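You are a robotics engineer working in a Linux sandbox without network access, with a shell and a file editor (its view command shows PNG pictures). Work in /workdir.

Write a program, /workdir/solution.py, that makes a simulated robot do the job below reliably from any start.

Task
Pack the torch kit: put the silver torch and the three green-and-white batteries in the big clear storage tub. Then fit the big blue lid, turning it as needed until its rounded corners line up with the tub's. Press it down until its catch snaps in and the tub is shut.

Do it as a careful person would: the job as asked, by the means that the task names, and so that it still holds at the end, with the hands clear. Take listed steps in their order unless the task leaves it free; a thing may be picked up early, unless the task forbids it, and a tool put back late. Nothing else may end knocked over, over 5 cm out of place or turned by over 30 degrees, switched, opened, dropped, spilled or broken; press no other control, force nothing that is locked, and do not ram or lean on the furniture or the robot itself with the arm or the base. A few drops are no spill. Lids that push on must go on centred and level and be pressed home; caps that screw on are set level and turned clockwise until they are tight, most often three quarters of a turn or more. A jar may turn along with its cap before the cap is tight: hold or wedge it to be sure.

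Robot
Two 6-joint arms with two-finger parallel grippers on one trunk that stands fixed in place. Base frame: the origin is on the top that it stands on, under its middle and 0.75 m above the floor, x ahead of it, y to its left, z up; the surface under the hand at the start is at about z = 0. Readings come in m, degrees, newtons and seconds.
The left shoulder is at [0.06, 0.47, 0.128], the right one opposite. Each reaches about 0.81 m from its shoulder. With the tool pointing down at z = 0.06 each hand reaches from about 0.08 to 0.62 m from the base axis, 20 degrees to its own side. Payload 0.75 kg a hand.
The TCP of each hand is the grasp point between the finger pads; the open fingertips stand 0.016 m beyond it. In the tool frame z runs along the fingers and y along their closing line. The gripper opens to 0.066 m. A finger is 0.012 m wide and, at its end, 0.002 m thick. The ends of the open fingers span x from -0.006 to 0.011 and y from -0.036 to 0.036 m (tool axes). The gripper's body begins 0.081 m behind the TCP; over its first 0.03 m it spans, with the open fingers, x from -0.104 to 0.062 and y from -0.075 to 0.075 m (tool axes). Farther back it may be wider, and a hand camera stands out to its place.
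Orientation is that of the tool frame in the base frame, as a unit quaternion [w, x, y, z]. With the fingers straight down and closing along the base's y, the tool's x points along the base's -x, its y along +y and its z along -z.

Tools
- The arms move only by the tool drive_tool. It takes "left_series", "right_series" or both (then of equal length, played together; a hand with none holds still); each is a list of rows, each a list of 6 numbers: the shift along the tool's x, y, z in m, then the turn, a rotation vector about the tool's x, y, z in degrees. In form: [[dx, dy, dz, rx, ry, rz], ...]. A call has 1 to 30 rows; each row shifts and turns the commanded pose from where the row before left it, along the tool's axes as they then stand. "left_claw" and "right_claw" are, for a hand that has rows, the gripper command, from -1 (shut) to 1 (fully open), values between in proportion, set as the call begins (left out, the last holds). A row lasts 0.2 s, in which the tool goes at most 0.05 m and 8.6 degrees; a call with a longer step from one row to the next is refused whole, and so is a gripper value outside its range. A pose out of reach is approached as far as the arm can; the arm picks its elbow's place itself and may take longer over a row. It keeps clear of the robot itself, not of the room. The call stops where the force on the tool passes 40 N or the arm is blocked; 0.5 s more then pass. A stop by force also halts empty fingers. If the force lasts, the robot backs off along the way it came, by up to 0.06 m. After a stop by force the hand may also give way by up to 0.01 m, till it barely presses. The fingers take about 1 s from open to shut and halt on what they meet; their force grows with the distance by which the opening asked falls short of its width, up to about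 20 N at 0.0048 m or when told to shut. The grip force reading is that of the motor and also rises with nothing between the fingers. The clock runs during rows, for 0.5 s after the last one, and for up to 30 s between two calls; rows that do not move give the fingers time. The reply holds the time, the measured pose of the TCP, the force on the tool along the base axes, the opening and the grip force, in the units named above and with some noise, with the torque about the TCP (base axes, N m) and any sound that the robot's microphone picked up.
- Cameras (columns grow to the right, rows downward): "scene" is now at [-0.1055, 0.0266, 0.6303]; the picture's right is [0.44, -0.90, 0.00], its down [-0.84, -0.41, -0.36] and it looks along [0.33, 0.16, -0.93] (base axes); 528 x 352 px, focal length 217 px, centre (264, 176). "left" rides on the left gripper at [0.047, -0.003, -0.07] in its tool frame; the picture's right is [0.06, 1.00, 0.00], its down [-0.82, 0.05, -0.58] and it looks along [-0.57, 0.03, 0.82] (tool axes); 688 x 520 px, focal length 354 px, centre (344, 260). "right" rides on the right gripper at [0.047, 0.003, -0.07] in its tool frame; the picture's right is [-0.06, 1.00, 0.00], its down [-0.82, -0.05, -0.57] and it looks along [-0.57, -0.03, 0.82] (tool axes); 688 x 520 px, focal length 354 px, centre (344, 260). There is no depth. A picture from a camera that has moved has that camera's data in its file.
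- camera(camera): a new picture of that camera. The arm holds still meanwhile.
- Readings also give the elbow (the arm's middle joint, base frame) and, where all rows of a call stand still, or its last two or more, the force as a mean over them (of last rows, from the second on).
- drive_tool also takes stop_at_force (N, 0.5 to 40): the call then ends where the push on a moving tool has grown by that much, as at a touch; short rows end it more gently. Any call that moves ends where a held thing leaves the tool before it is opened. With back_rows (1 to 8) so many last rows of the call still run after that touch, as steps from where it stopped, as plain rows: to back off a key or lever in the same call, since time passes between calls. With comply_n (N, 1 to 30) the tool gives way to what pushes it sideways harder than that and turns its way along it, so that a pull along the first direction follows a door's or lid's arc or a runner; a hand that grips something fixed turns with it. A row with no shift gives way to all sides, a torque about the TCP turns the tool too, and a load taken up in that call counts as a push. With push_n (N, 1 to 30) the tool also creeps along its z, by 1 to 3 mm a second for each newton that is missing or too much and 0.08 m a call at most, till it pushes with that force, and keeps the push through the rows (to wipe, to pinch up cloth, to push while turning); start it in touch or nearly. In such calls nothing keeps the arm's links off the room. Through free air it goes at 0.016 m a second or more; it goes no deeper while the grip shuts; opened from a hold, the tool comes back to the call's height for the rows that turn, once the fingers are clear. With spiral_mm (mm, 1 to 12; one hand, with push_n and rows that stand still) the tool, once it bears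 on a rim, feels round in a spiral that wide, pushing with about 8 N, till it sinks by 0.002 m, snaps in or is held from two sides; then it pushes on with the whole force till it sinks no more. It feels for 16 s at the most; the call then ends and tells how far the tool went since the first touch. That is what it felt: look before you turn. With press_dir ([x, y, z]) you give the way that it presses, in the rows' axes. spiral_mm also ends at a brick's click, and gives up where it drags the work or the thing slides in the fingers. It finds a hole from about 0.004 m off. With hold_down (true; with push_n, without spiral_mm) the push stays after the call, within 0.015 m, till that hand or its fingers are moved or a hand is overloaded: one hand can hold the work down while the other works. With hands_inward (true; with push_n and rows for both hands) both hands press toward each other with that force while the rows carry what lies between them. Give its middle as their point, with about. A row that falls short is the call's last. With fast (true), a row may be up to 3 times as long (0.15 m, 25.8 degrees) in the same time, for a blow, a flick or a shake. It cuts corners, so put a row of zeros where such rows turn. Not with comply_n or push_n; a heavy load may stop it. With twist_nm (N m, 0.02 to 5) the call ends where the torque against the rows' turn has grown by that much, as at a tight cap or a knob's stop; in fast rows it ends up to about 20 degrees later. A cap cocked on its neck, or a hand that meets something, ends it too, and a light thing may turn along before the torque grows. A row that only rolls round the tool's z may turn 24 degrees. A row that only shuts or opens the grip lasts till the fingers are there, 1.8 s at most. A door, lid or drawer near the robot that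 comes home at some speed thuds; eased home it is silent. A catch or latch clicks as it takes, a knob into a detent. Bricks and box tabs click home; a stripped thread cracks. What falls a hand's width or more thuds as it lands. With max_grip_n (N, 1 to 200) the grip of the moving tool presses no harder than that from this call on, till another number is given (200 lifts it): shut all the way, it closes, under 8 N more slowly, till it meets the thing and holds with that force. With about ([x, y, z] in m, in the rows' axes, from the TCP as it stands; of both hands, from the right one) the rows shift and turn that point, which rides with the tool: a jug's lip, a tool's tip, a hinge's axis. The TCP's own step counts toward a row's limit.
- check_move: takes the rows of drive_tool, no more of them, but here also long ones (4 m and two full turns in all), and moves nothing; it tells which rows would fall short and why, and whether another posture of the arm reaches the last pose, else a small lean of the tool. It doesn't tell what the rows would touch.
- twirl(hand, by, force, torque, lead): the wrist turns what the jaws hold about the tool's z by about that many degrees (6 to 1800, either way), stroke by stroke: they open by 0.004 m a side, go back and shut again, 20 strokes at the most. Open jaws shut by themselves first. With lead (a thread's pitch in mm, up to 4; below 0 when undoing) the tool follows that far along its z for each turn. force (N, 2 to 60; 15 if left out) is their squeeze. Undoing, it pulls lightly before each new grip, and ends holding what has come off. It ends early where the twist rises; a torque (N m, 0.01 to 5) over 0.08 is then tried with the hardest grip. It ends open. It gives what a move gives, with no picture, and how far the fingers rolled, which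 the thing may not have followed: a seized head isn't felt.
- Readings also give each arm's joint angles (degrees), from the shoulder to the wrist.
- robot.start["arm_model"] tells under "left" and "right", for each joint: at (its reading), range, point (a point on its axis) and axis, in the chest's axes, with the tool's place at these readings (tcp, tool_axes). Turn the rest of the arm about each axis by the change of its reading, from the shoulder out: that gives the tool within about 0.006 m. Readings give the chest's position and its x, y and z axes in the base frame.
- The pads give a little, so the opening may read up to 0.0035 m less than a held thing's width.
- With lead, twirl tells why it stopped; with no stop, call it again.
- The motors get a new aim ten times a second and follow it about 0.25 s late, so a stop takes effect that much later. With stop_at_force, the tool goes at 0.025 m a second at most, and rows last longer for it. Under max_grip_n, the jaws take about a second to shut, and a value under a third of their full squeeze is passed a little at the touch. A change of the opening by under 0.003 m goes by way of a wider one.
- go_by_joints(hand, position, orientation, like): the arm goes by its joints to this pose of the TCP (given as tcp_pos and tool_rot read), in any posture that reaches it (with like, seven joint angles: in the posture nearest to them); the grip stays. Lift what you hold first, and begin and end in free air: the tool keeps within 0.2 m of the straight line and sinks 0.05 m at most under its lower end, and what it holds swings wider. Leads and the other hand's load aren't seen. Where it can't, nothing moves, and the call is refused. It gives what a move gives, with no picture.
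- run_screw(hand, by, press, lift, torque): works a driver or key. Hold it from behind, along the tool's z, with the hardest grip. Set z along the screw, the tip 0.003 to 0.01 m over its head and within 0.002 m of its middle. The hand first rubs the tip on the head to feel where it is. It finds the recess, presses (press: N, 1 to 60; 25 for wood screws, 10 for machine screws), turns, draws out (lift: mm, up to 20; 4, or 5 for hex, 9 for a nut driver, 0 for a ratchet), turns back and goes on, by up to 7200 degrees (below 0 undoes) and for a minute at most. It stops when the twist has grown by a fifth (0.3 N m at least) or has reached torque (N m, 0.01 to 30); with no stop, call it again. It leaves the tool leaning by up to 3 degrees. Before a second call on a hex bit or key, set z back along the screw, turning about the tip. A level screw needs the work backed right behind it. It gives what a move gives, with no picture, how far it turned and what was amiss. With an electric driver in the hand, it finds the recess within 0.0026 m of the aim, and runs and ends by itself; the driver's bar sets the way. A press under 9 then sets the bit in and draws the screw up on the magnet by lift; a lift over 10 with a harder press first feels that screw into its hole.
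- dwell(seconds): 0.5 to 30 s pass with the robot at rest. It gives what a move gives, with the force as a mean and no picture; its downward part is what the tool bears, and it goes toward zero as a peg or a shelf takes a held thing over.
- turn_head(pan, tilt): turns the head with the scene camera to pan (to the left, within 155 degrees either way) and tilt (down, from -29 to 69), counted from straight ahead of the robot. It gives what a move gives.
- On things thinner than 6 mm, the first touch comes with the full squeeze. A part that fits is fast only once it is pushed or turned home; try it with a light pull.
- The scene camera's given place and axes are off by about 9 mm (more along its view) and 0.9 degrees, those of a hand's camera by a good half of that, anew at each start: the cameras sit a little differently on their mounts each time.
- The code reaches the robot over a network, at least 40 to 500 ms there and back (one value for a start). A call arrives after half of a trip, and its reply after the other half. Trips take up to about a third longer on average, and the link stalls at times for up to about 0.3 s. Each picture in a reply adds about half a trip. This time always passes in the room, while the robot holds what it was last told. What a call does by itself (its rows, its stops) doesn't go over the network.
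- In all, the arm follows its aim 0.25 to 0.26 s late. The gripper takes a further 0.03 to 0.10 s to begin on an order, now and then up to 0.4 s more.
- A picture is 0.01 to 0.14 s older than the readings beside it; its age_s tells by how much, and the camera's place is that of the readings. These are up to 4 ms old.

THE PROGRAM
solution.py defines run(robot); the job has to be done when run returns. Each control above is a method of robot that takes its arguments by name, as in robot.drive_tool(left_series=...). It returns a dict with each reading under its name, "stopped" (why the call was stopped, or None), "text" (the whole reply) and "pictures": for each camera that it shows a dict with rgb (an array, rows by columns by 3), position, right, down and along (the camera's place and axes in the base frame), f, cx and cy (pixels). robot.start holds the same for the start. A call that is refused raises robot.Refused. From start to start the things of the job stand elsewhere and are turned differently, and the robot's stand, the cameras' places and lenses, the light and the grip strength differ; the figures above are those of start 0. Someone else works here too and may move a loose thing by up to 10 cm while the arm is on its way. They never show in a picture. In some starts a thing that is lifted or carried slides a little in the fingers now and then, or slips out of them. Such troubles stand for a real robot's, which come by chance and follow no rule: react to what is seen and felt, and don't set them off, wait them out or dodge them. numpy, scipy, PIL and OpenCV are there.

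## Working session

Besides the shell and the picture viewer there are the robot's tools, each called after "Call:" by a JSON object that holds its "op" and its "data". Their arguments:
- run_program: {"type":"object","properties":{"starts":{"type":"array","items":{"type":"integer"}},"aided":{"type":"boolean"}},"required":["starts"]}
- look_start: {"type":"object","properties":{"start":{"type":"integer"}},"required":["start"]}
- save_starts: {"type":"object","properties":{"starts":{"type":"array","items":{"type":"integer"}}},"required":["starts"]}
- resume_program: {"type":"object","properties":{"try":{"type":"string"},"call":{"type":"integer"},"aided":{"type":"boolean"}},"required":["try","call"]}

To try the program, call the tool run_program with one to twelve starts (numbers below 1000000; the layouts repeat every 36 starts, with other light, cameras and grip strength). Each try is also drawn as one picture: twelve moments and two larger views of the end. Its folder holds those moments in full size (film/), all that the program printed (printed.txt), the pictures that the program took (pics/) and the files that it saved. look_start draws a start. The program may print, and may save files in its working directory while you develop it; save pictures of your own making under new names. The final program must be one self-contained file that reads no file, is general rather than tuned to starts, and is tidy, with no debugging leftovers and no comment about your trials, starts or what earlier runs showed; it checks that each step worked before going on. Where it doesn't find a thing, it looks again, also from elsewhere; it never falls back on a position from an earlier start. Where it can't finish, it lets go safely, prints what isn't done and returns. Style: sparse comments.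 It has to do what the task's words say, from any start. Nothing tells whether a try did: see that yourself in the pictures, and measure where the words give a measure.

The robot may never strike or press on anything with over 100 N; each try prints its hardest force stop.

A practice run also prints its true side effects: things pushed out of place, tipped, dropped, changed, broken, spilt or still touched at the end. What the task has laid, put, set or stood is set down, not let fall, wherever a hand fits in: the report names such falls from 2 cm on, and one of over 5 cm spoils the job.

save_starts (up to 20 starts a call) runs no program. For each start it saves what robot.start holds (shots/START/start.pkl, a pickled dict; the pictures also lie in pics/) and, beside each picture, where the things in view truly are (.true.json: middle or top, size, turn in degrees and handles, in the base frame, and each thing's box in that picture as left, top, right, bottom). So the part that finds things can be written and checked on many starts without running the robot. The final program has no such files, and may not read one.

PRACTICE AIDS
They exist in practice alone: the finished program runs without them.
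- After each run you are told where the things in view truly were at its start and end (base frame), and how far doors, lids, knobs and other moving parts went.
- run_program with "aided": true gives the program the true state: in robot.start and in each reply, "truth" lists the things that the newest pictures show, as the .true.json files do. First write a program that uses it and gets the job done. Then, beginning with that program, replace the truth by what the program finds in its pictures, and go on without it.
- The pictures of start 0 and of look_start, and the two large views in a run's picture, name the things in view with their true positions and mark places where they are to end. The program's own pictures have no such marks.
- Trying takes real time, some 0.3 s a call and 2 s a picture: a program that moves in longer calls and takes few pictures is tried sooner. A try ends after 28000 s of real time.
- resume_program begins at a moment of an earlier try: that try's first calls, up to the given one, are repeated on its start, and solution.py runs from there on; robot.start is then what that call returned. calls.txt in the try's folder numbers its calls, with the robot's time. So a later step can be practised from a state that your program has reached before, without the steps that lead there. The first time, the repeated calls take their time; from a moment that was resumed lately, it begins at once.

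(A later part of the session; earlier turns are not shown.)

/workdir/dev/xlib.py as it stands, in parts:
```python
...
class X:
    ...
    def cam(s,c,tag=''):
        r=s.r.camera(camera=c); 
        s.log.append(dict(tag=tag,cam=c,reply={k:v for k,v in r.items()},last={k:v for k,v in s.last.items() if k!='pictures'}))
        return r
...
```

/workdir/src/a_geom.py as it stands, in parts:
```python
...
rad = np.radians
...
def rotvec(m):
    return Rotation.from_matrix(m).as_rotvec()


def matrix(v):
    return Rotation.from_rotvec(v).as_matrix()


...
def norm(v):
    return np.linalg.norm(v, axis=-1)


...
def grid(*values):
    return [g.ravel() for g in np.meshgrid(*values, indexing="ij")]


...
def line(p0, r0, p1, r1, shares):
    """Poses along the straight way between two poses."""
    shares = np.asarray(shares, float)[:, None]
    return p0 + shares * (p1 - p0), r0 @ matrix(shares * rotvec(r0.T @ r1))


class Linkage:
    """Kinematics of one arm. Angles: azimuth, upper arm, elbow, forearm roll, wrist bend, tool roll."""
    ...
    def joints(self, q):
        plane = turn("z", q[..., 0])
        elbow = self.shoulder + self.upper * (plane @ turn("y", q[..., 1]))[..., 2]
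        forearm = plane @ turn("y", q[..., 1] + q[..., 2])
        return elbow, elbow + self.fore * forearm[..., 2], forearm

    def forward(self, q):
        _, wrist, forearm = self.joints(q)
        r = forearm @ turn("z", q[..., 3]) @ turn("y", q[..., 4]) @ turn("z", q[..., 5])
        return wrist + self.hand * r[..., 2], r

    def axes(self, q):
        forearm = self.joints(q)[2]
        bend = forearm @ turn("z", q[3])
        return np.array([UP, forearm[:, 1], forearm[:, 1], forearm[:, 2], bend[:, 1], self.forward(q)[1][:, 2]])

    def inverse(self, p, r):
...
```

View /workdir/dev/m.png

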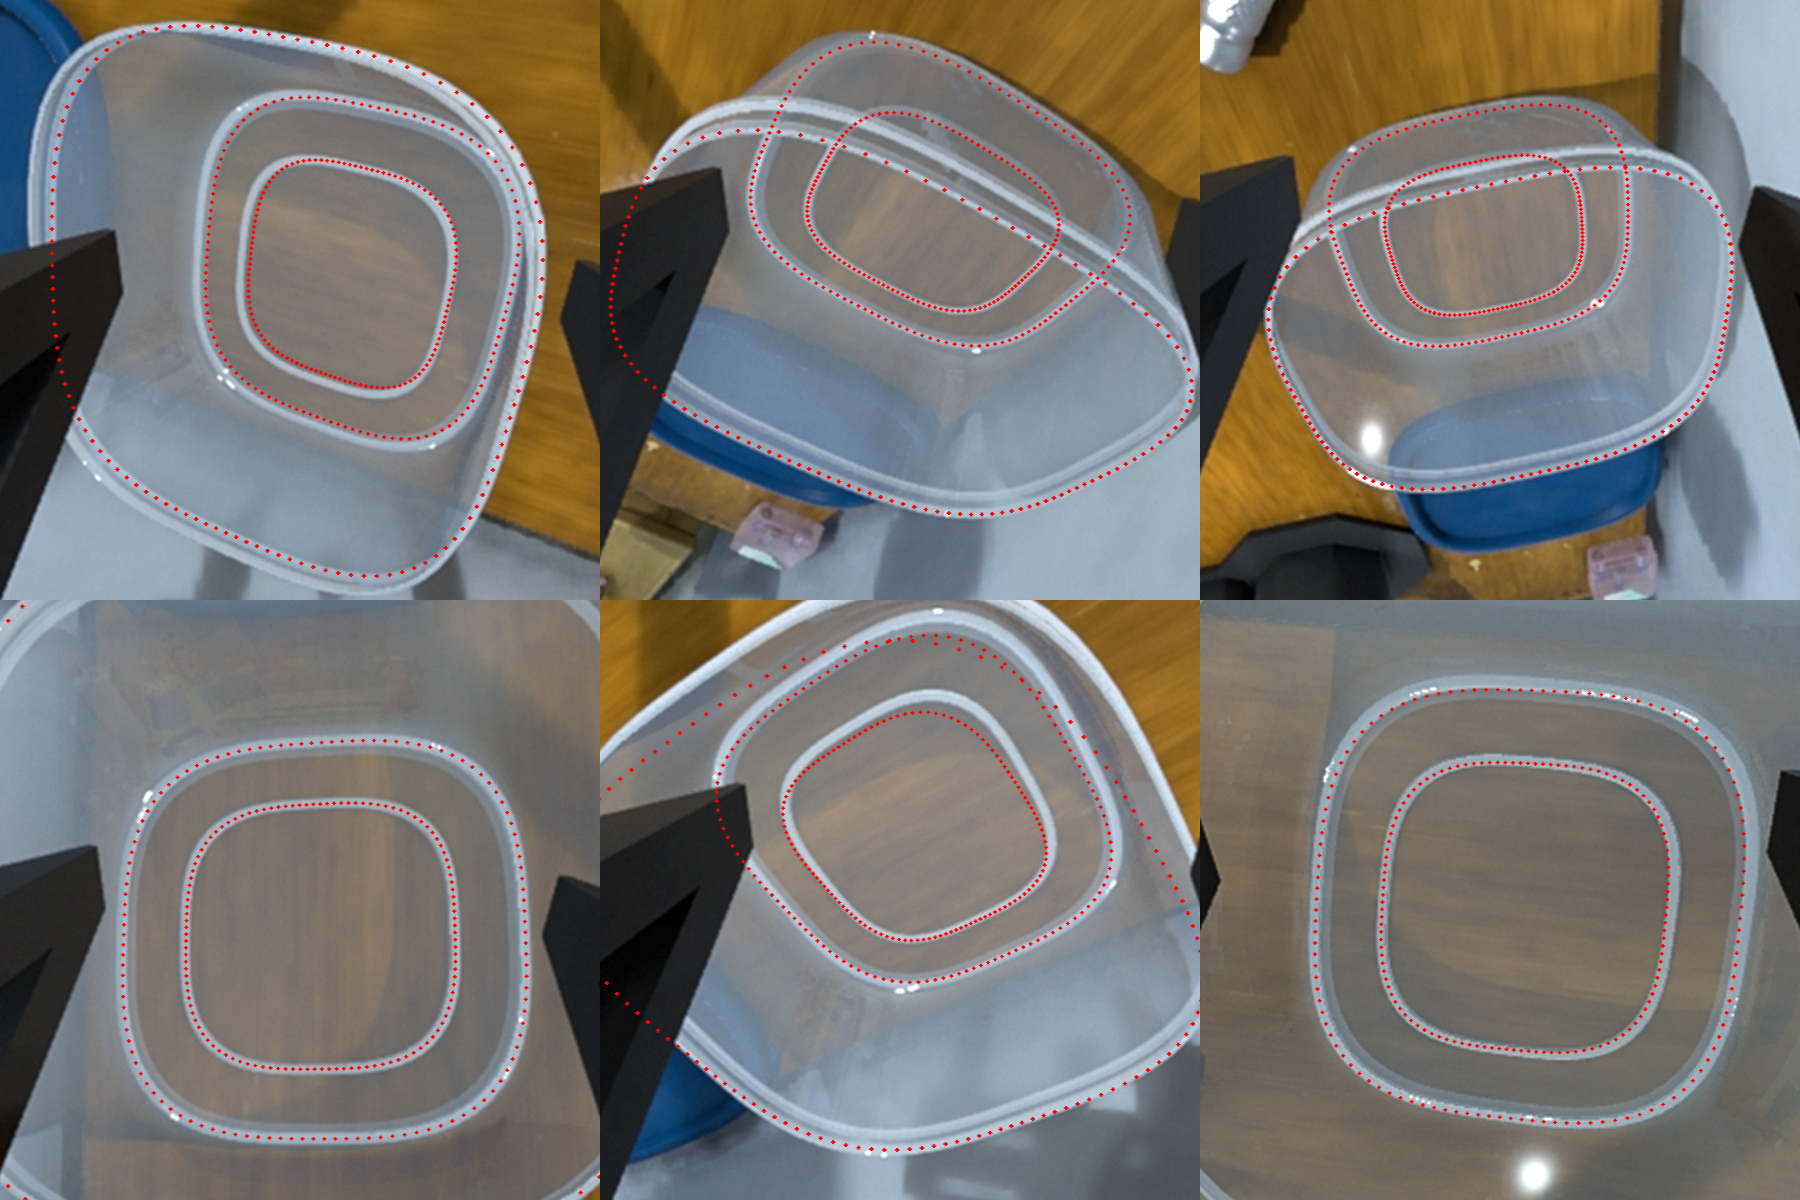

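```bash
cd /workdir && python - <<'E'
s=open('dev/ba.py').read()
s=s.replace("shape=np.array([[0.113,3.1,0.107],[0.119,3.1,0.098],[0.08,3.1,0.004],[0.055,3.1,0.004]])","shape=np.array([[0.119,3.1,0.107],[0.117,3.1,0.095],[0.093,3.1,0.0048],[0.0623,3.1,0.005]])")
s=s.replace("(sh[1,0]-0.119)*1e5","(sh[0,0]-0.119)*1e5")
s=s.replace("""    for P in pts(shape):
        uv=proj(P,cams[i],d); t=""","""    from scipy.spatial import cKDTree
    for j,P in enumerate(pts(shape)):
        far=cKDTree(np.vstack([proj(ring(*shape[k],N=900)+C,cams[i],d) for k in range(4) if k!=j])).query(proj(P,cams[i],d))[0]>5.5
        uv=proj(P,cams[i],d); t=""")
s=s.replace("&(pr.min(1)>0)","&far")
s=s.replace("for w in (6,6,5,4,3,3,2.5,2,2,2)","for w in (4,4,3,3,2.5,2,2,2)")
s=s.replace("(0.94,0.97,1,1.03,1.06,1.09)","(0.96,0.98,1,1.02,1.04)").replace("(-4,-2,0,2,4)","(-3,-1.5,0,1.5,3)")
open('dev/ba.py','w').write(s)
E
time python dev/ba.py
```

```text
4 [0.1191 3.0421 0.107  0.1186 3.0899 0.0942 0.0933 3.1045 0.0041 0.0629 3.0887 0.0037] 0.2165966356992312
4 [0.119  3.0852 0.107  0.1191 3.0953 0.0937 0.0935 3.1113 0.0036 0.063  3.0959 0.0032] 0.18178910904562842
3 [0.119  3.0919 0.107  0.1192 3.1023 0.0937 0.0935 3.1077 0.0035 0.063  3.097  0.0031] 0.21904986573001525
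3 [0.119  3.0919 0.107  0.1192 3.1054 0.0936 0.0935 3.1082 0.0035 0.063  3.0986 0.0031] 0.23770955851348186
2.5 [0.119  3.0958 0.107  0.1192 3.0979 0.0936 0.0935 3.1072 0.0035 0.063  3.0951 0.003 ] 0.23752685756745437
2 [0.119  3.0899 0.107  0.1191 3.0996 0.0936 0.0934 3.1014 0.0036 0.063  3.0976 0.0031] 0.22586030395355183
2 [0.119  3.0905 0.107  0.1191 3.0964 0.0937 0.0934 3.1035 0.0037 0.063  3.0972 0.0031] 0.235231209590563
2 [0.119  3.0889 0.107  0.1191 3.0946 0.0937 0.0934 3.1026 0.0037 0.063  3.0994 0.0031] 0.23987163418130425
0 [3.4 0.4 0.8] [ 1.96 -0.71  0.11] [50, 45, 113, 120] 0.25
1 [-0.1  3.   4.6] [ 1.89 -0.54  1.47] [53, 58, 87, 120] 0.01
2 [ 2.1  5.5 -1. ] [ 1.33  0.41 -1.63] [76, 78, 65, 95] 0.24
3 [2.6 4.7 1.8] [ 1.9   0.2  -0.53] [71, 80, 77, 99] 0.23
4 [1.1 3.5 2.7] [2.25 0.21 0.72] [80, 58, 87, 79] 0.02
5 [0.8 1.3 0.2] [ 1.48 -1.54  0.09] [46, 47, 74, 91] 0.26
6 [0.9 1.3 2.1] [ 1.8  -0.94  0.21] [36, 47, 94, 120] 0.25
7 [1.6 2.3 4.2] [ 1.97 -0.17  1.13] [73, 59, 87, 120] 0.02
8 [2.  1.8 2. ] [ 1.84 -0.77  0.  ] [28, 48, 104, 115] 0.24
9 [-1.6  1.6 -2.3] [ 1.88 -1.25 -0.08] [62, 55, 110, 120] 0.26
10 [3.  4.1 2.4] [ 1.95 -0.12 -0.02] [79, 73, 80, 76] 0.02
11 [ 3.5 -0.3  1.7] [ 1.78 -0.95  0.77] [46, 46, 101, 120] 0.23
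12 [ 1.6  2.  -0.8] [ 2.27 -1.12  0.92] [61, 47, 120, 120] 0.23
13 [2.3 2.6 5.9] [ 1.86 -0.41  0.52] [30, 44, 70, 109] 0.26
14 [2.6 1.  3.2] [ 1.64 -0.84  0.68] [46, 48, 106, 120] 0.22
15 [4.6 0.4 2.3] [ 1.78 -0.53  0.82] [45, 45, 101, 120] 0.01
16 [-11.8   1.3 -13.6] [-0.18 -1.96 -0.69] [62, 3, 79, 110] 0.32
17 [ -7.7   0.5 -15.2] [-0.22 -0.82 -0.72] [73, 51, 102, 120] 0.24
18 [  2.5   5.1 -16.4] [ 1.51 -0.71 -0.23] [52, 77, 81, 87] 0.25
19 [  0.7  10.6 -15.2] [ 0.5  -2.91 -1.31] [33, 70, 81, 101] 0.25
real	0m55.168s
user	0m50.393s
sys	0m3.004s
```

View /workdir/dev/m.png

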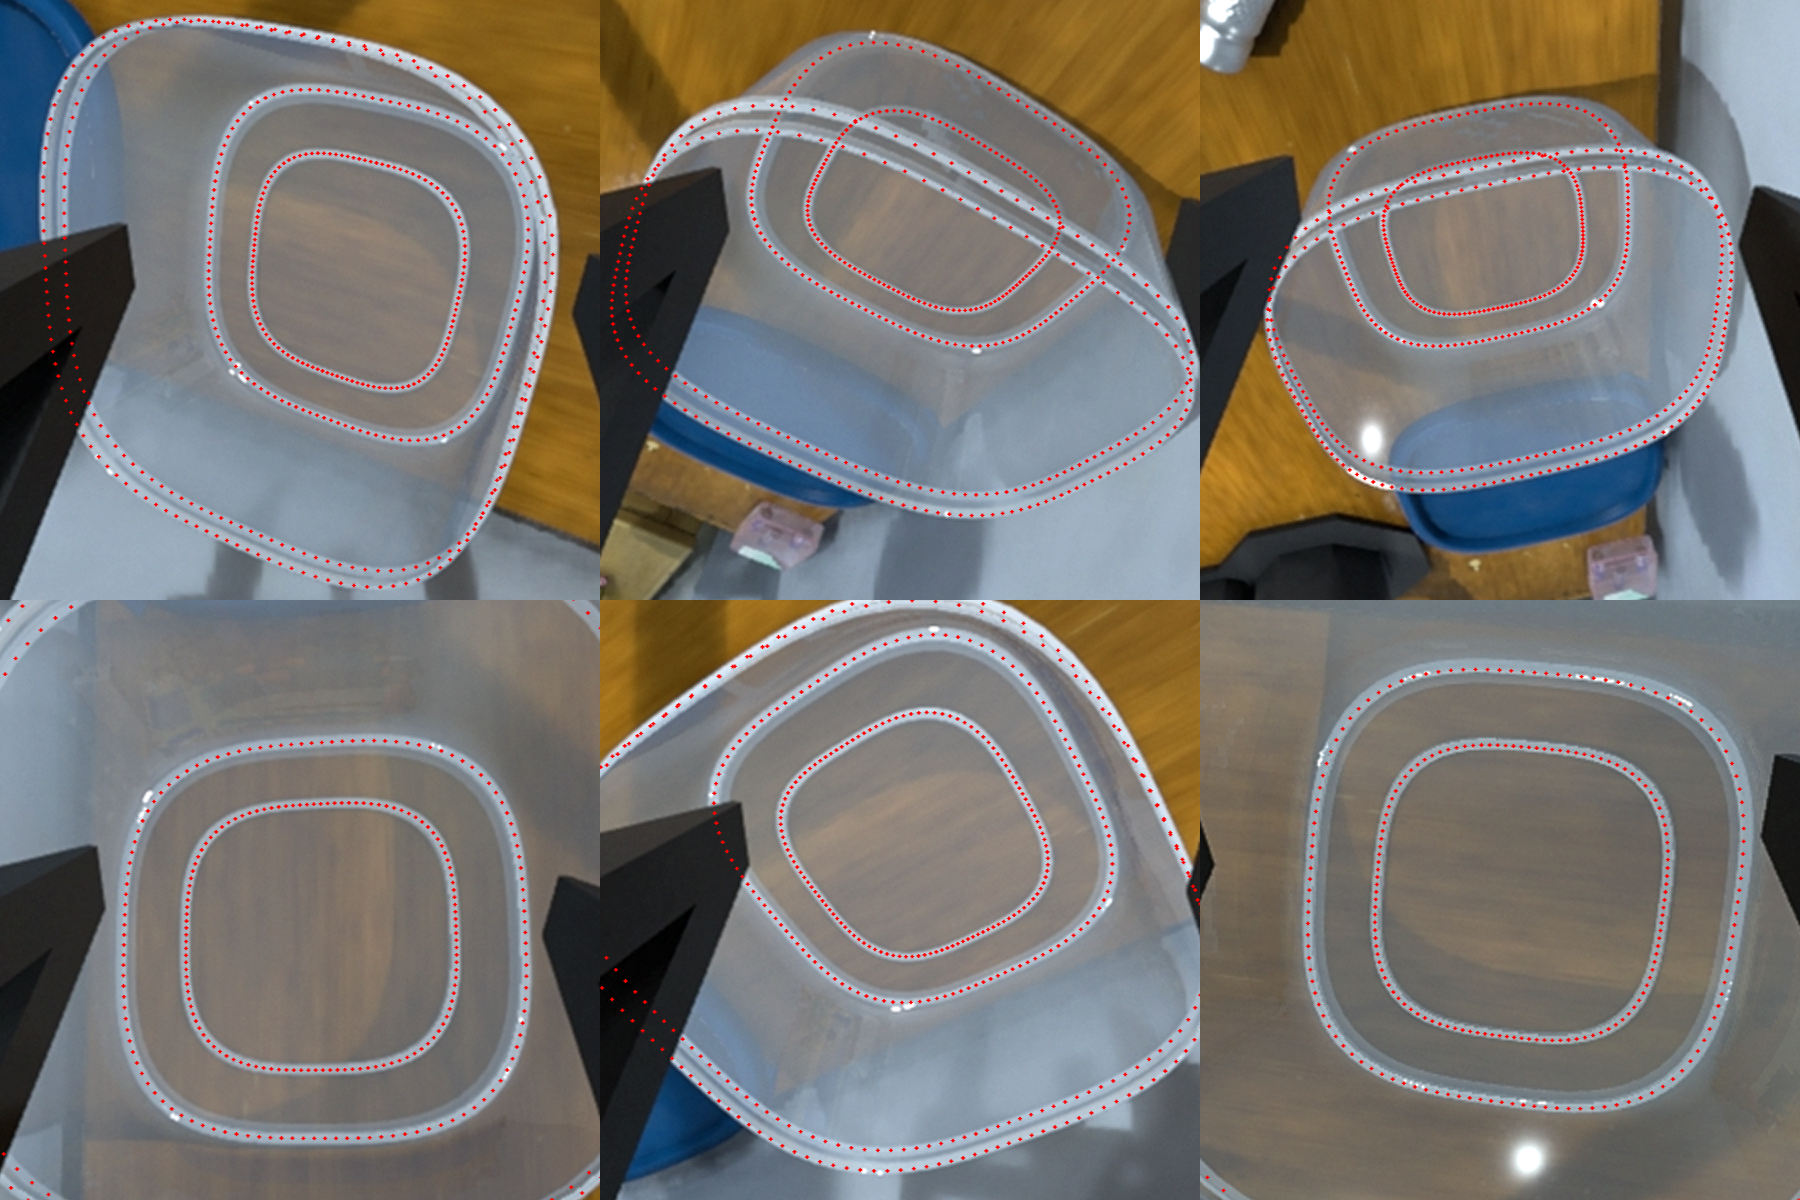

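```bash
cd /workdir && cat > dev/ba2.py <<'E'
exec(open('dev/ba.py').read().split("if __name__")[0])
import pickle
shape_t,Dt=pickle.load(open('dev/ba.pkl','rb'))
lidV=V[16:28]; cams=[cam(l) for l in lidV]; CL=np.array([0.29,-0.37,0])
def feat(rgb):
    x=cv2.GaussianBlur(rgb.astype(np.float32),(0,0),0.7)
    return x
X=[feat(c[4]) for c in cams]
def lidpts(s): return np.array([ring(s[0],s[1],0.0),ring(s[0],s[1],s[2]),ring(s[3],s[1],0.014)])+CL
def sil(s,c,d):
    U=np.array([proj(P,c,d) for P in lidpts(s)])
    uv=U[1]; t=np.roll(uv,-1,0)-np.roll(uv,1,0); t/=norm(t)[:,None]; n=t[:,::-1]*[1,-1]
    n*=np.sign(((uv-uv.mean(0))*n).sum())
    k=(U*n).sum(-1).argmax(0)
    return U[k,np.arange(len(k))],n,t
def blue(x): return (x[...,2]-x[...,0])/(x.sum(-1)+20)
def match(i,s,d,w):
    uv,n,t=sil(s,cams[i],d); ss=np.arange(-w-3,w+3.01,0.25)
    pr=np.stack([np.mean([samp(X[i][...,c],uv[:,None]+ss[:,None]*n[:,None]+k*t[:,None]) for k in (-1.5,0,1.5)],0) for c in range(3)],-1)
    b=blue(pr); step=b[:,:-24]-b[:,24:]
    f=pr[...,2]-2.2*pr[...,0]
    g=f[:,9:-15]-f[:,15:-9]
    k=(g*(b[:,:-24]>0.3)*(step>0.15)).argmax(1); ix=np.arange(len(k))
    out=pr[ix,k+24]
    ok=(b[ix,k]>0.3)&(step[ix,k]>0.2)&(k>0)&(k<step.shape[1]-1)&(out.max(-1)>40)
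    return uv+ss[12:-12][k][:,None]*n,n,ok
s=np.array([0.1285,3.1,0.008,0.124]); D=np.zeros((12,6))
for i in range(12):
    for w in (30,20,12,8,5):
        m=match(i,s,D[i],w)
        D[i]=optimize.least_squares(lambda d:np.r_[((sil(s,cams[i],d)[0]-m[0])*m[1]).sum(-1)*m[2]/(w/5),d[:3]/0.01,d[3:]/0.04],D[i],loss='soft_l1',x_scale=0.01).x
    print(i,np.round(D[i,:3]*1e3,1),np.round(np.degrees(D[i,3:]),2),m[2].sum())
S=pickle.load(open('shots/6/start.pkl','rb'))
def q2R(q): return Rotation.from_quat([q[1],q[2],q[3],q[0]]).as_matrix()
def model(h,l,x):
    K=Linkage(S['arm_model'][h],np.array(S['chest position']))
    p=np.array(l['last'][h+'_tcp_pos']); R=q2R(l['last'][h+'_tool_rot']); q=K.inverse(p,R)
    c=cam(l); cp=R.T@(c[0]-p); cR=R.T@c[1]
    el,wr,_=K.joints(q); ax=K.axes(q); org=np.array([K.shoulder,K.shoulder,el,el,wr,wr])
    ms=[((K.shoulder+el)/2,.8,1),((el+wr)/2,.6,3),(wr+0.09*R[:,2],0.8,5)]
    tau=np.array([sum(np.cross(c_-org[j],[0,0,-9.8*m])@ax[j] for c_,m,upto in ms if j<=upto) for j in range(6)])
    p2,R2=K.forward(q+x[:6]+x[12:18]*tau); p0,R0=K.forward(q); p2=p2+p-p0
    return np.r_[p2+R2@(cp+x[6:9])-c[0],rotvec(R2@matrix(x[9:12])@cR@c[1].T)],tau
def fitarm(h,ls,Ds,use):
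    W=np.r_[[1e3]*3,[300]*3]
    pri=np.r_[[0.05]*6,[0.005]*3,[0.01]*3,[0.005*use+1e-9]*6]
    o=optimize.least_squares(lambda x:np.r_[np.concatenate([(model(h,l,x)[0]-d)*W for l,d in zip(ls,Ds)]),x/pri],np.zeros(18),x_scale=pri,loss='soft_l1')
    x=o.x; print(h,'dq',np.degrees(x[:6]).round(2),'mount',(x[6:9]*1e3).round(1),np.degrees(x[9:12]).round(2),'sag deg/Nm',np.degrees(x[12:]).round(2))
    r=np.array([model(h,l,x)[0]-d for l,d in zip(ls,Ds)]); print(' rms',(r[:,:3].std(0)*1e3).round(2),np.degrees(r[:,3:].std(0)).round(2))
    return x
for use in (0,1):
    xl=fitarm('left',tubV[:16],Dt[:16],use)
    xr=fitarm('right',tubV[16:]+lidV,np.r_[Dt[16:],D],use)
for w in (4,3,3,2):
    Ms=[match(i,s,D[i],w) for i in range(12)]
    Dm=np.array([model('right',l,xr)[0] for l in lidV])
    def F(x):
        d=x[4:].reshape(-1,6)
        return np.concatenate([np.r_[((sil(x[:4],cams[i],d[i])[0]-Ms[i][0])*Ms[i][1]).sum(-1)*Ms[i][2],(d[i]-Dm[i])/np.r_[[.006]*3,[.02]*3]] for i in range(12)]+[[(x[0]-0.1285)*1e4]])
    Sp=sparse.lil_matrix((12*126+1,76)); Sp[:,:4]=1
    for i in range(12): Sp[i*126:(i+1)*126,4+6*i:10+6*i]=1
    o=optimize.least_squares(F,np.r_[s,D.ravel()],jac_sparsity=Sp,loss='soft_l1',f_scale=.5,x_scale='jac',max_nfev=20); s=o.x[:4]; D=o.x[4:].reshape(-1,6)
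    print(s,np.median(abs(o.fun[o.fun!=0])))
xr=fitarm('right',tubV[16:]+lidV,np.r_[Dt[16:],D],1)
fitarm('right',lidV,D,1)
ims=[]
for i in (0,1,2,5,7,9):
    im=cv2.resize(cv2.convertScaleAbs(cams[i][4][...,::-1],alpha=1.8),None,fx=2,fy=2,interpolation=cv2.INTER_CUBIC)
    m=match(i,s,D[i],2)
    for u,ok in zip(sil(s,cams[i],D[i])[0],m[2]): cv2.circle(im,tuple(np.round((u*2+0.5)*16).astype(int)),20,(0,0,255) if not ok else (0,255,0),-1,cv2.LINE_AA,4)
    m=proj(CL[None],cams[i],D[i])[0].astype(int)*2
    im=cv2.copyMakeBorder(im,300,300,300,300,0); ims.append(im[m[1]:m[1]+600,m[0]:m[0]+600])
cv2.imwrite('dev/m.png',np.vstack([np.hstack(ims[:3]),np.hstack(ims[3:])]))
E
time python dev/ba2.py
```

```text
0 [13.9 10.1 -5.9] [-0.63 -0.06 -0.93] 97
1 [  9.8   1.5 -10.3] [ 0.24 -2.05 -0.35] 84
2 [-1.2 -7.6 -8. ] [-0.67 -2.04  0.38] 69
3 [ -3.6  -4.6 -15.2] [-1.59 -2.8   0.49] 64
4 [  9.4  -0.2 -10.3] [ 0.15 -2.16 -0.25] 90
5 [ 9.7  0.5 -8.8] [ 0.02 -1.69 -0.72] 79
6 [  9.5   3.1 -10.9] [ 0.29 -2.04 -0.43] 88
7 [ -7.6  -1.6 -17.1] [-1.85 -2.79 -0.05] 68
8 [  6.8   4.2 -14.1] [-0.19 -2.09 -0.96] 85
9 [-5.9 -6.  -9.3] [ 0.8  -0.74 -0.65] 48
10 [ 4.1  5.2 -8. ] [-0.43  0.35 -0.54] 49
11 [-20.3  -9.   -7.4] [-0.58 -3.12  1.77] 61
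left dq [-0.09  0.76 -0.75  1.81  1.6  -0.46] mount [ 0.6 -0.2 -4.9] [ 0.56 -0.01 -0.01] sag deg/Nm [ 0. -0. -0. -0. -0.  0.]
 rms [0.96 0.77 1.33] [0.14 0.15 0.13]
right dq [ 1.03  0.42  0.69 -1.39 -1.16  1.71] mount [-9.   2.6  4.3] [-0.62 -0.07  0.02] sag deg/Nm [-0. -0. -0.  0. -0.  0.]
 rms [5.83 4.11 3.79] [0.84 0.86 0.62]
left dq [-0.08  1.32 -0.49  1.8   1.57 -0.43] mount [ 0.7 -0.4 -5.2] [ 0.54 -0.05 -0.01] sag deg/Nm [-0.   -0.1  -0.06 -0.04 -0.08  0.  ]
 rms [1.01 0.79 0.91] [0.17 0.13 0.15]
right dq [ 1.04  0.61  0.47 -1.4  -1.17  1.71] mount [-9.1  2.7  4.4] [-0.66 -0.08  0.02] sag deg/Nm [-0.   -0.06  0.07  0.16 -0.36  0.  ]
 rms [5.79 4.09 3.81] [0.84 0.82 0.62]
[0.1285 3.0859 0.0077 0.1241] 0.15924387787324612
[0.1285 3.0862 0.0078 0.1241] 0.1558028314329486
[0.1285 3.0844 0.0079 0.1243] 0.15335473928271395
[0.1285 3.0938 0.0026 0.1258] 0.1033002049990488
right dq [ 0.9   0.49 -0.37 -1.28 -1.05  1.59] mount [-8.6  3.   3.7] [-0.43 -0.2   0.02] sag deg/Nm [-0.   -0.05  0.29  0.03 -0.54  0.  ]
 rms [2.26 2.43 3.29] [0.55 0.59 0.29]
right dq [ 0.77  0.49  0.72 -1.25 -1.11  1.52] mount [-8.1  3.4  2.6] [-0.42 -0.2   0.02] sag deg/Nm [ 0.   -0.08  0.   -0.01 -0.11  0.  ]
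 rms [1.11 1.26 0.65] [0.09 0.19 0.1 ]
real	1m22.669s
user	1m20.514s
sys	0m0.601s
```

View /workdir/dev/m.png

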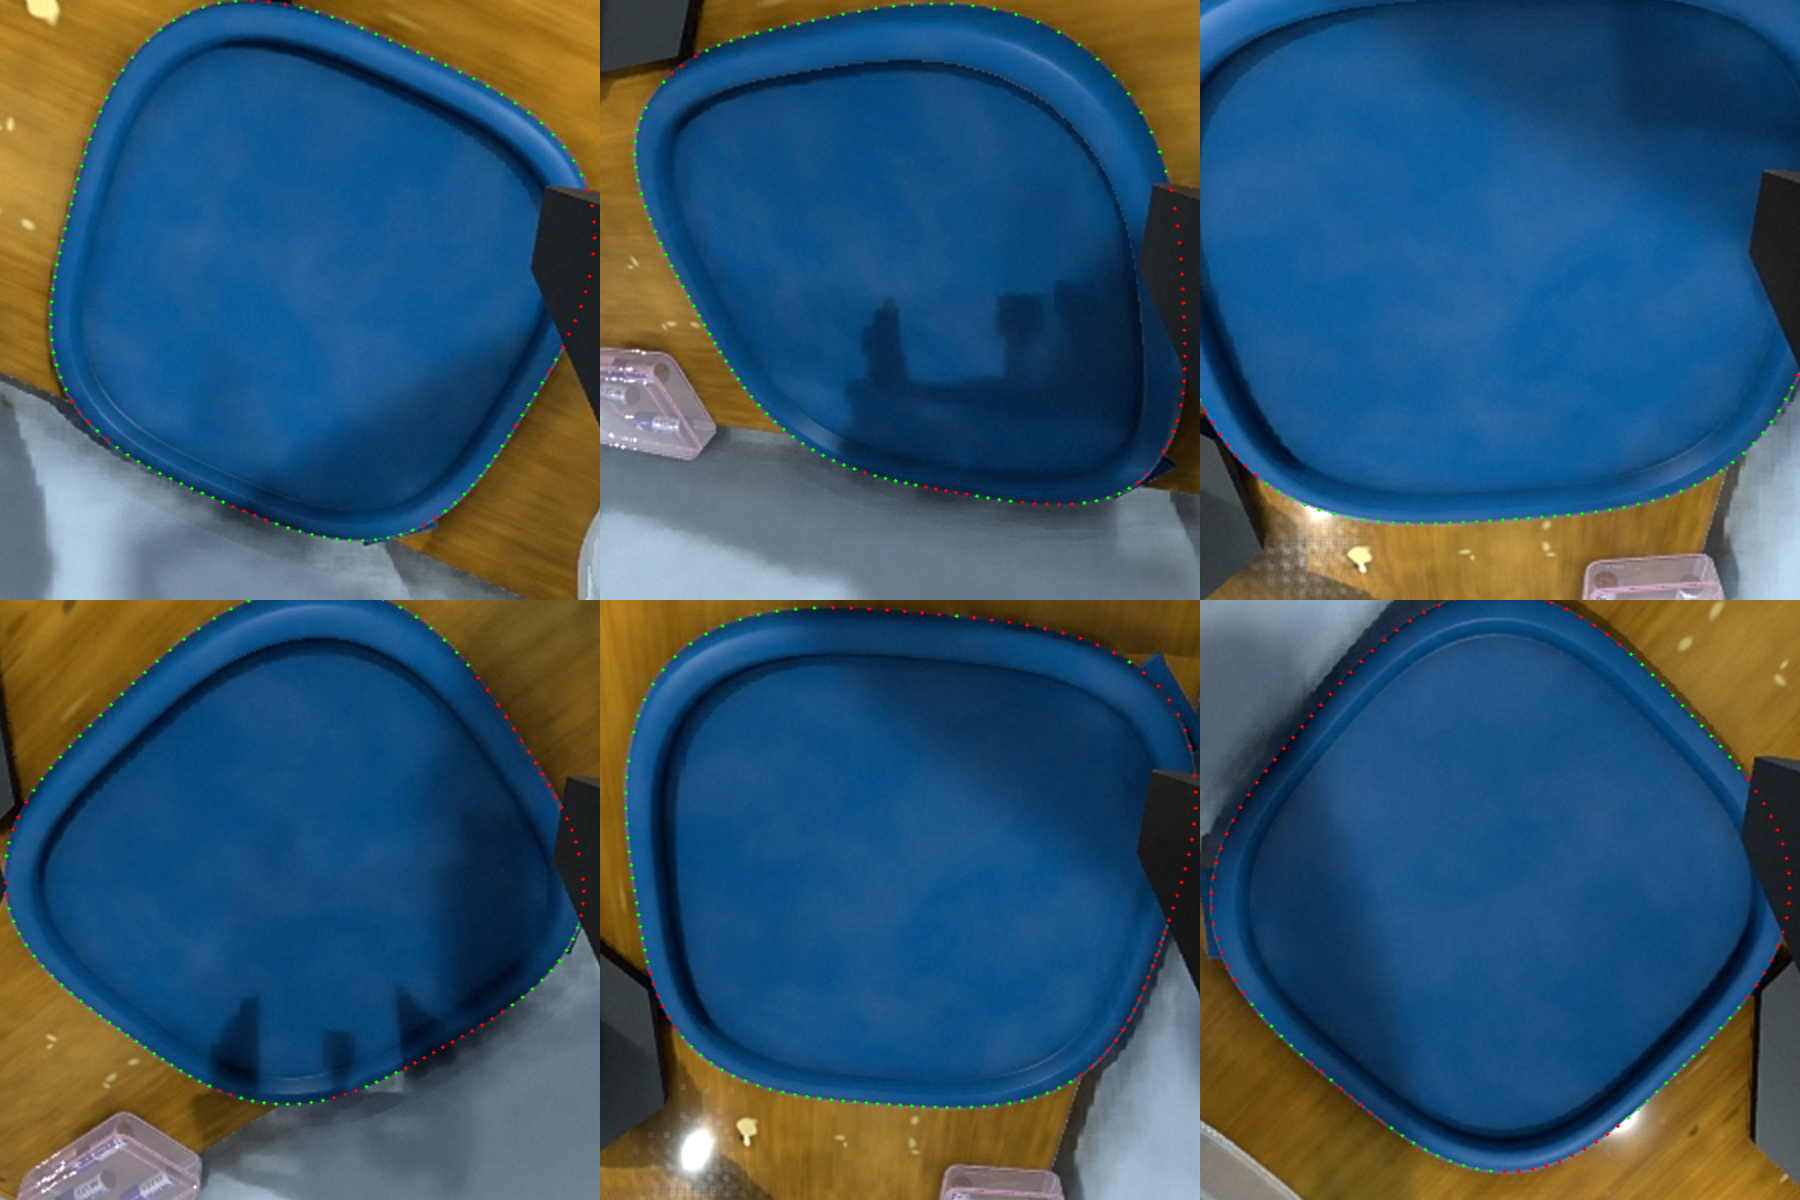

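```bash
cd /workdir && cat > dev/db.py <<'E'
import pickle
exec(open('src/a_geom.py').read())
np.set_printoptions(precision=2, suppress=True, linewidth=200)
S=pickle.load(open('shots/6/start.pkl','rb')); Cs=pickle.load(open('runs/015_start6/calls.pkl','rb'))
def q2R(q): return Rotation.from_quat([q[1],q[2],q[3],q[0]]).as_matrix()
import matplotlib; matplotlib.use('Agg'); import matplotlib.pyplot as plt
fig,ax=plt.subplots(4,6,figsize=(18,11))
for hi,h in enumerate(('left','right')):
    K=Linkage(S['arm_model'][h],np.array(S['chest position']))
    cs=[c for c in Cs if c['h']==h]; prev=None; rec=[]
    for c in cs:
        qc=K.inverse(c['p'],c['R']); qm=K.inverse(np.array(c['r'][h+'_tcp_pos']),q2R(c['r'][h+'_tool_rot']))
        if prev is not None and not c['r']['stopped']: rec.append(np.degrees([qc-prev[1],qm-prev[1],qm-qc,qc-prev[0]]))
        prev=qc,qm
    rec=np.array(rec); small=abs(rec[:,3]).max(1)<4; still=abs(rec[:,3]).max(1)<1e-3
    for j in range(6):
        a=ax[hi*2,j]; a.plot(rec[small&~still,0,j],rec[small&~still,1,j],'.'); a.plot(rec[still,0,j],rec[still,1,j],'r.'); a.grid(); a.set_title('%s j%d moved vs asked'%(h,j))
        a=ax[hi*2+1,j]; a.plot(rec[~small,0,j],rec[~small,2,j],'.'); a.grid(); a.set_ylim(-2,2)
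plt.tight_layout(); plt.savefig('dev/m.png',dpi=90)
E
python dev/db.py
```

```text
Traceback (most recent call last):
  File "/workdir/dev/db.py", line 6, in <module>
    import matplotlib; matplotlib.use('Agg'); import matplotlib.pyplot as plt
    ^^^^^^^^^^^^^^^^^
ModuleNotFoundError: No module named 'matplotlib'
```

View /workdir/dev/m.png

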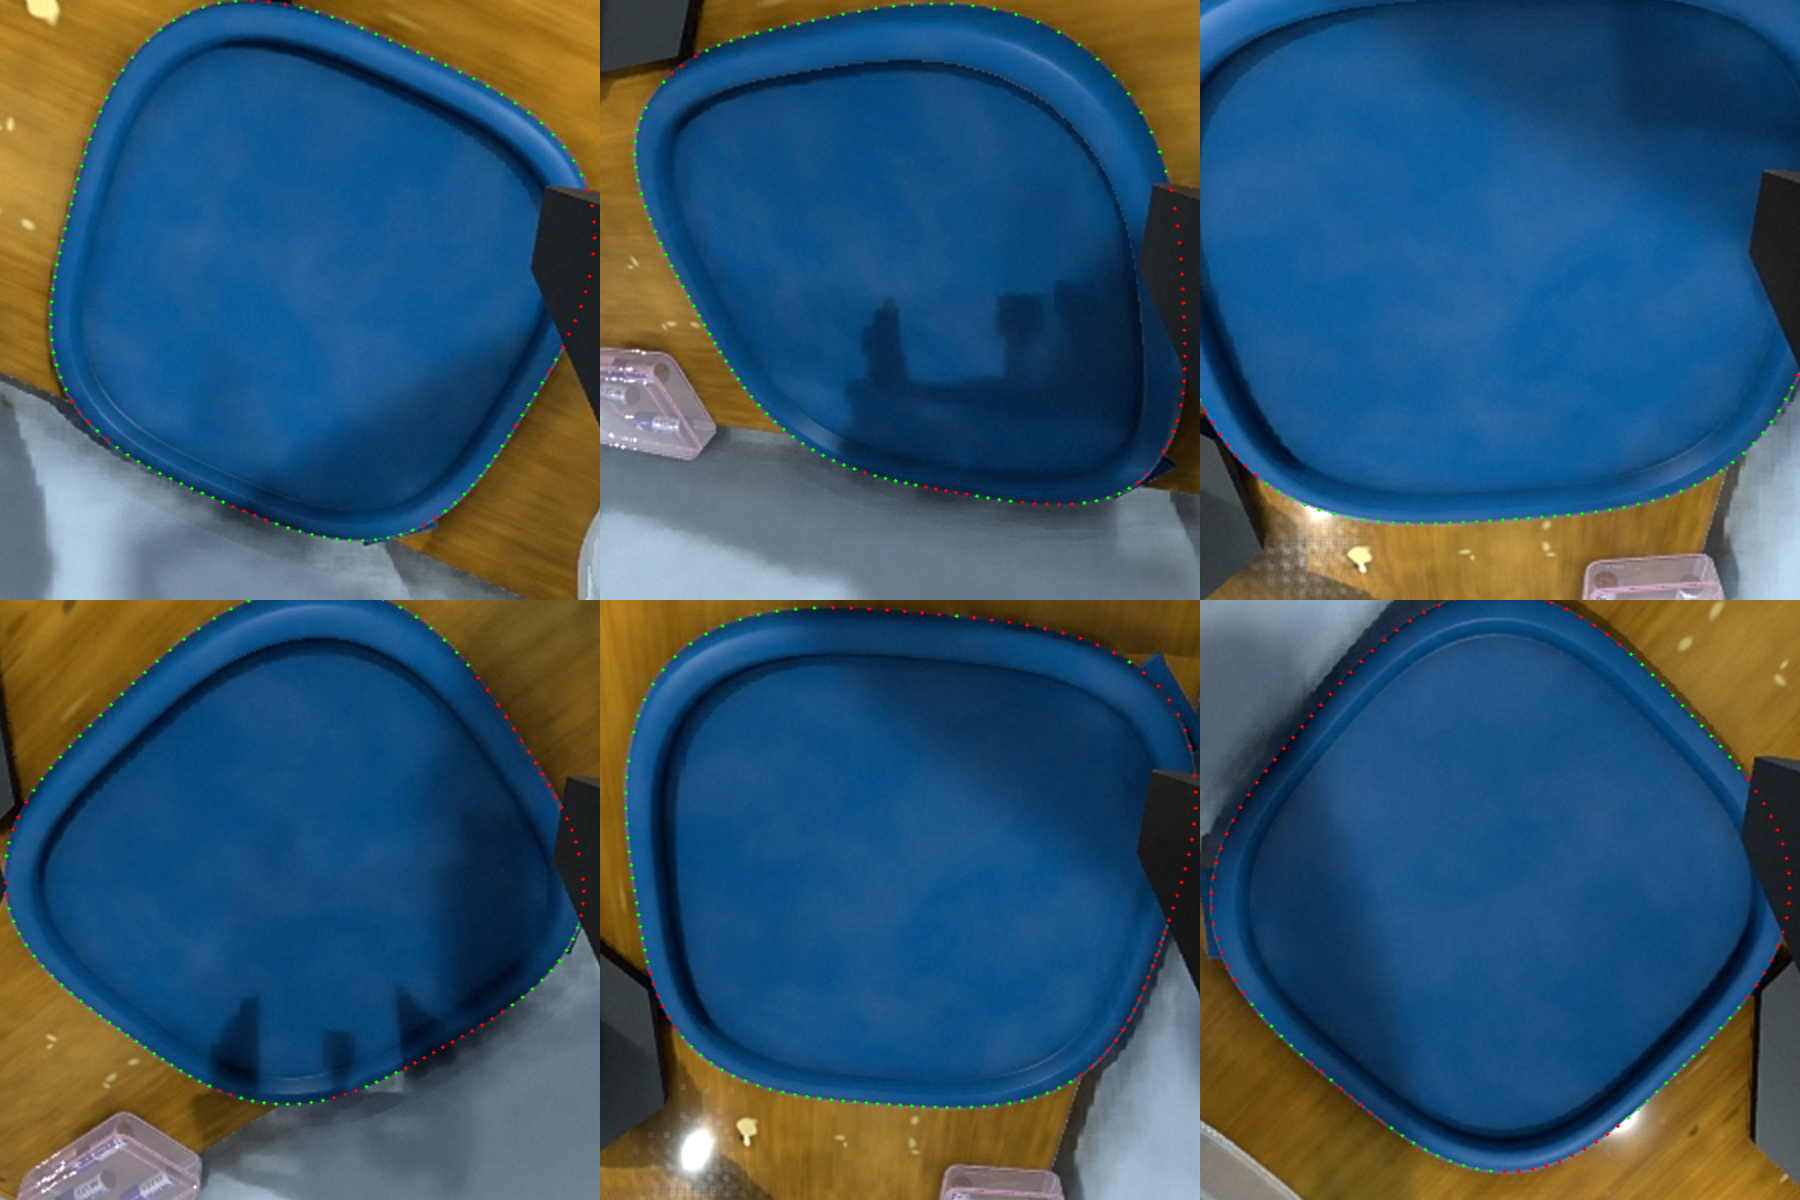

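```bash
cd /workdir && python - <<'E'
s=open('dev/db.py').read()
s=s.replace("import matplotlib; matplotlib.use('Agg'); import matplotlib.pyplot as plt\nfig,ax=plt.subplots(4,6,figsize=(18,11))","""im=np.full((4*250,6*250,3),255,np.uint8)
def pl(r,c,x,y,col,sx=40,sy=40):
    o=np.array([c*250+125,r*250+125])
    for k in range(-3,4):
        cv2.line(im,(o[0]+k*40,o[1]-120),(o[0]+k*40,o[1]+120),(200,200,200) if k else (90,90,90)); cv2.line(im,(o[0]-120,o[1]+k*40),(o[0]+120,o[1]+k*40),(200,200,200) if k else (90,90,90))
    for a,b in zip(x,y): cv2.circle(im,(int(o[0]+np.clip(a*sx,-120,120)),int(o[1]-np.clip(b*sy,-120,120))),2,col,-1)""")
s=s[:s.index("        a=ax[hi*2,j]")]+"""        pl(hi*2,j,rec[small&~still,0,j],rec[small&~still,1,j],(255,0,0)); pl(hi*2,j,rec[still,0,j],rec[still,1,j],(0,0,255))
        pl(hi*2+1,j,rec[~small,0,j],rec[~small,2,j],(0,120,0),2,80)
cv2.imwrite('dev/m.png',im)
"""
open('dev/db.py','w').write(s)
E
python dev/db.py
```

```text
(no output)
```

View /workdir/dev/m.png

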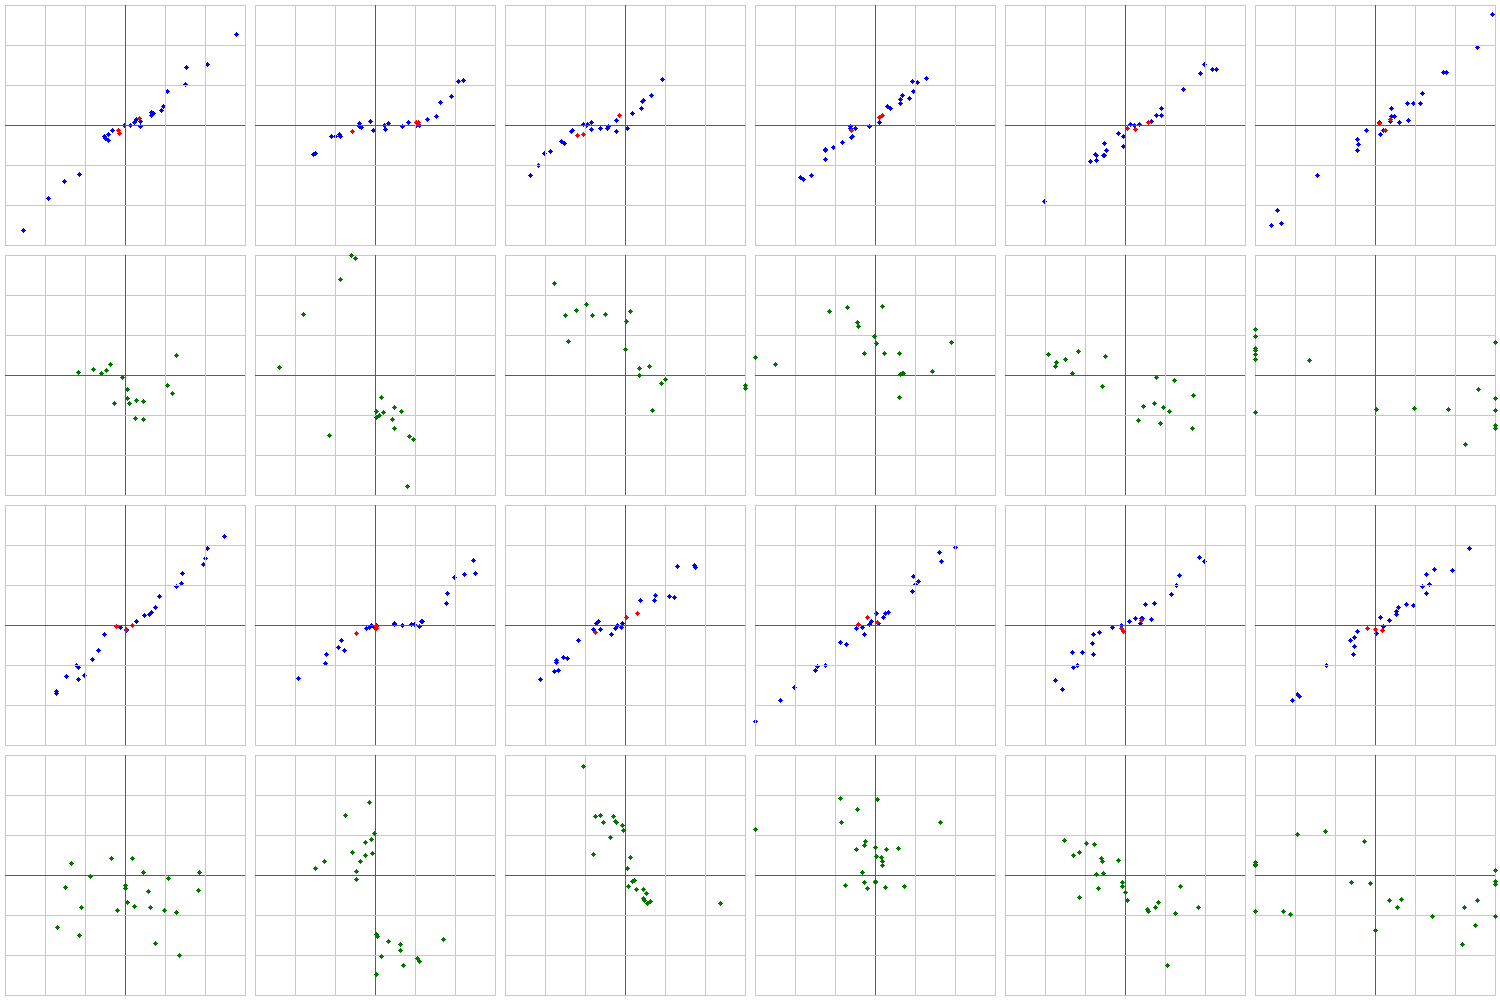

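```bash
cd /workdir && cat > dev/hand.py <<'E'
exec(open('dev/ba.py').read().split("if __name__")[0])
S=pickle.load(open('shots/6/start.pkl','rb'))
def q2R(q): return Rotation.from_quat([q[1],q[2],q[3],q[0]]).as_matrix()
X={'left':np.r_[rad([-0.09,0.76,-0.75,1.81,1.6,-0.46]),[.0006,-.0002,-.0049],rad([.56,0,0])],'right':np.r_[rad([0.77,0.49,0.72,-1.25,-1.11,1.52]),[-.0081,.0034,.0026],rad([-.42,-.2,0])]}
K={h:Linkage(S['arm_model'][h],np.array(S['chest position'])) for h in X}
def true(h,l):
    p=np.array(l['last'][h+'_tcp_pos']); R=q2R(l['last'][h+'_tool_rot']); return (p,R),K[h].forward(K[h].inverse(p,R)+X[h][:6])
ims=[]
for l in [l for l in L if l['tag']=='hand' and l['cam']=='left']:
    c=cam(l); (p,R),(p2,R2)=true('left',l); x=X['left']
    c=(p2+R2@(R.T@(c[0]-p)+x[6:9]),R2@matrix(x[9:12])@R.T@c[1],*c[2:])
    _,(P,Q)=true('right',l); s=3
    im=(255*(c[4][...,::-1]/255.)**0.45).astype(np.uint8); im=cv2.resize(im,None,fx=s,fy=s,interpolation=cv2.INTER_CUBIC)
    def U(v): return np.round((proj(np.array([v])@Q.T+P,c,np.zeros(6))[0]+.5)*s-.5).astype(int)
    ax=0 if abs(Q[:,0]@c[1][:,2])<abs(Q[:,1]@c[1][:,2]) else 1
    for a in np.arange(-0.12,0.121,0.02):
        for z in np.arange(-0.24,0.021,0.02):
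            v=np.zeros(3); v[ax]=a; v[2]=z; cv2.circle(im,tuple(U(v)),2,(0,255,255) if abs(a)>1e-6 and abs(z)>1e-6 else (0,0,255),-1)
    m=U([0,0,-0.1]); print(ax,Q[:,ax]@c[1][:,0],c[0])
    im=cv2.copyMakeBorder(im,500,500,500,500,0); ims.append(im[m[1]+50:m[1]+950,m[0]+100:m[0]+900])
cv2.imwrite('dev/m.png',np.hstack(ims[:2])); cv2.imwrite('dev/m2.png',ims[2])
E
python dev/hand.py
```

```text
0 -0.9972405183581713 [0.1982 0.3132 0.2838]
1 -0.9972364481356253 [0.1981 0.3135 0.2829]
0 -0.7205441304271855 [0.1981 0.3136 0.2825]
```

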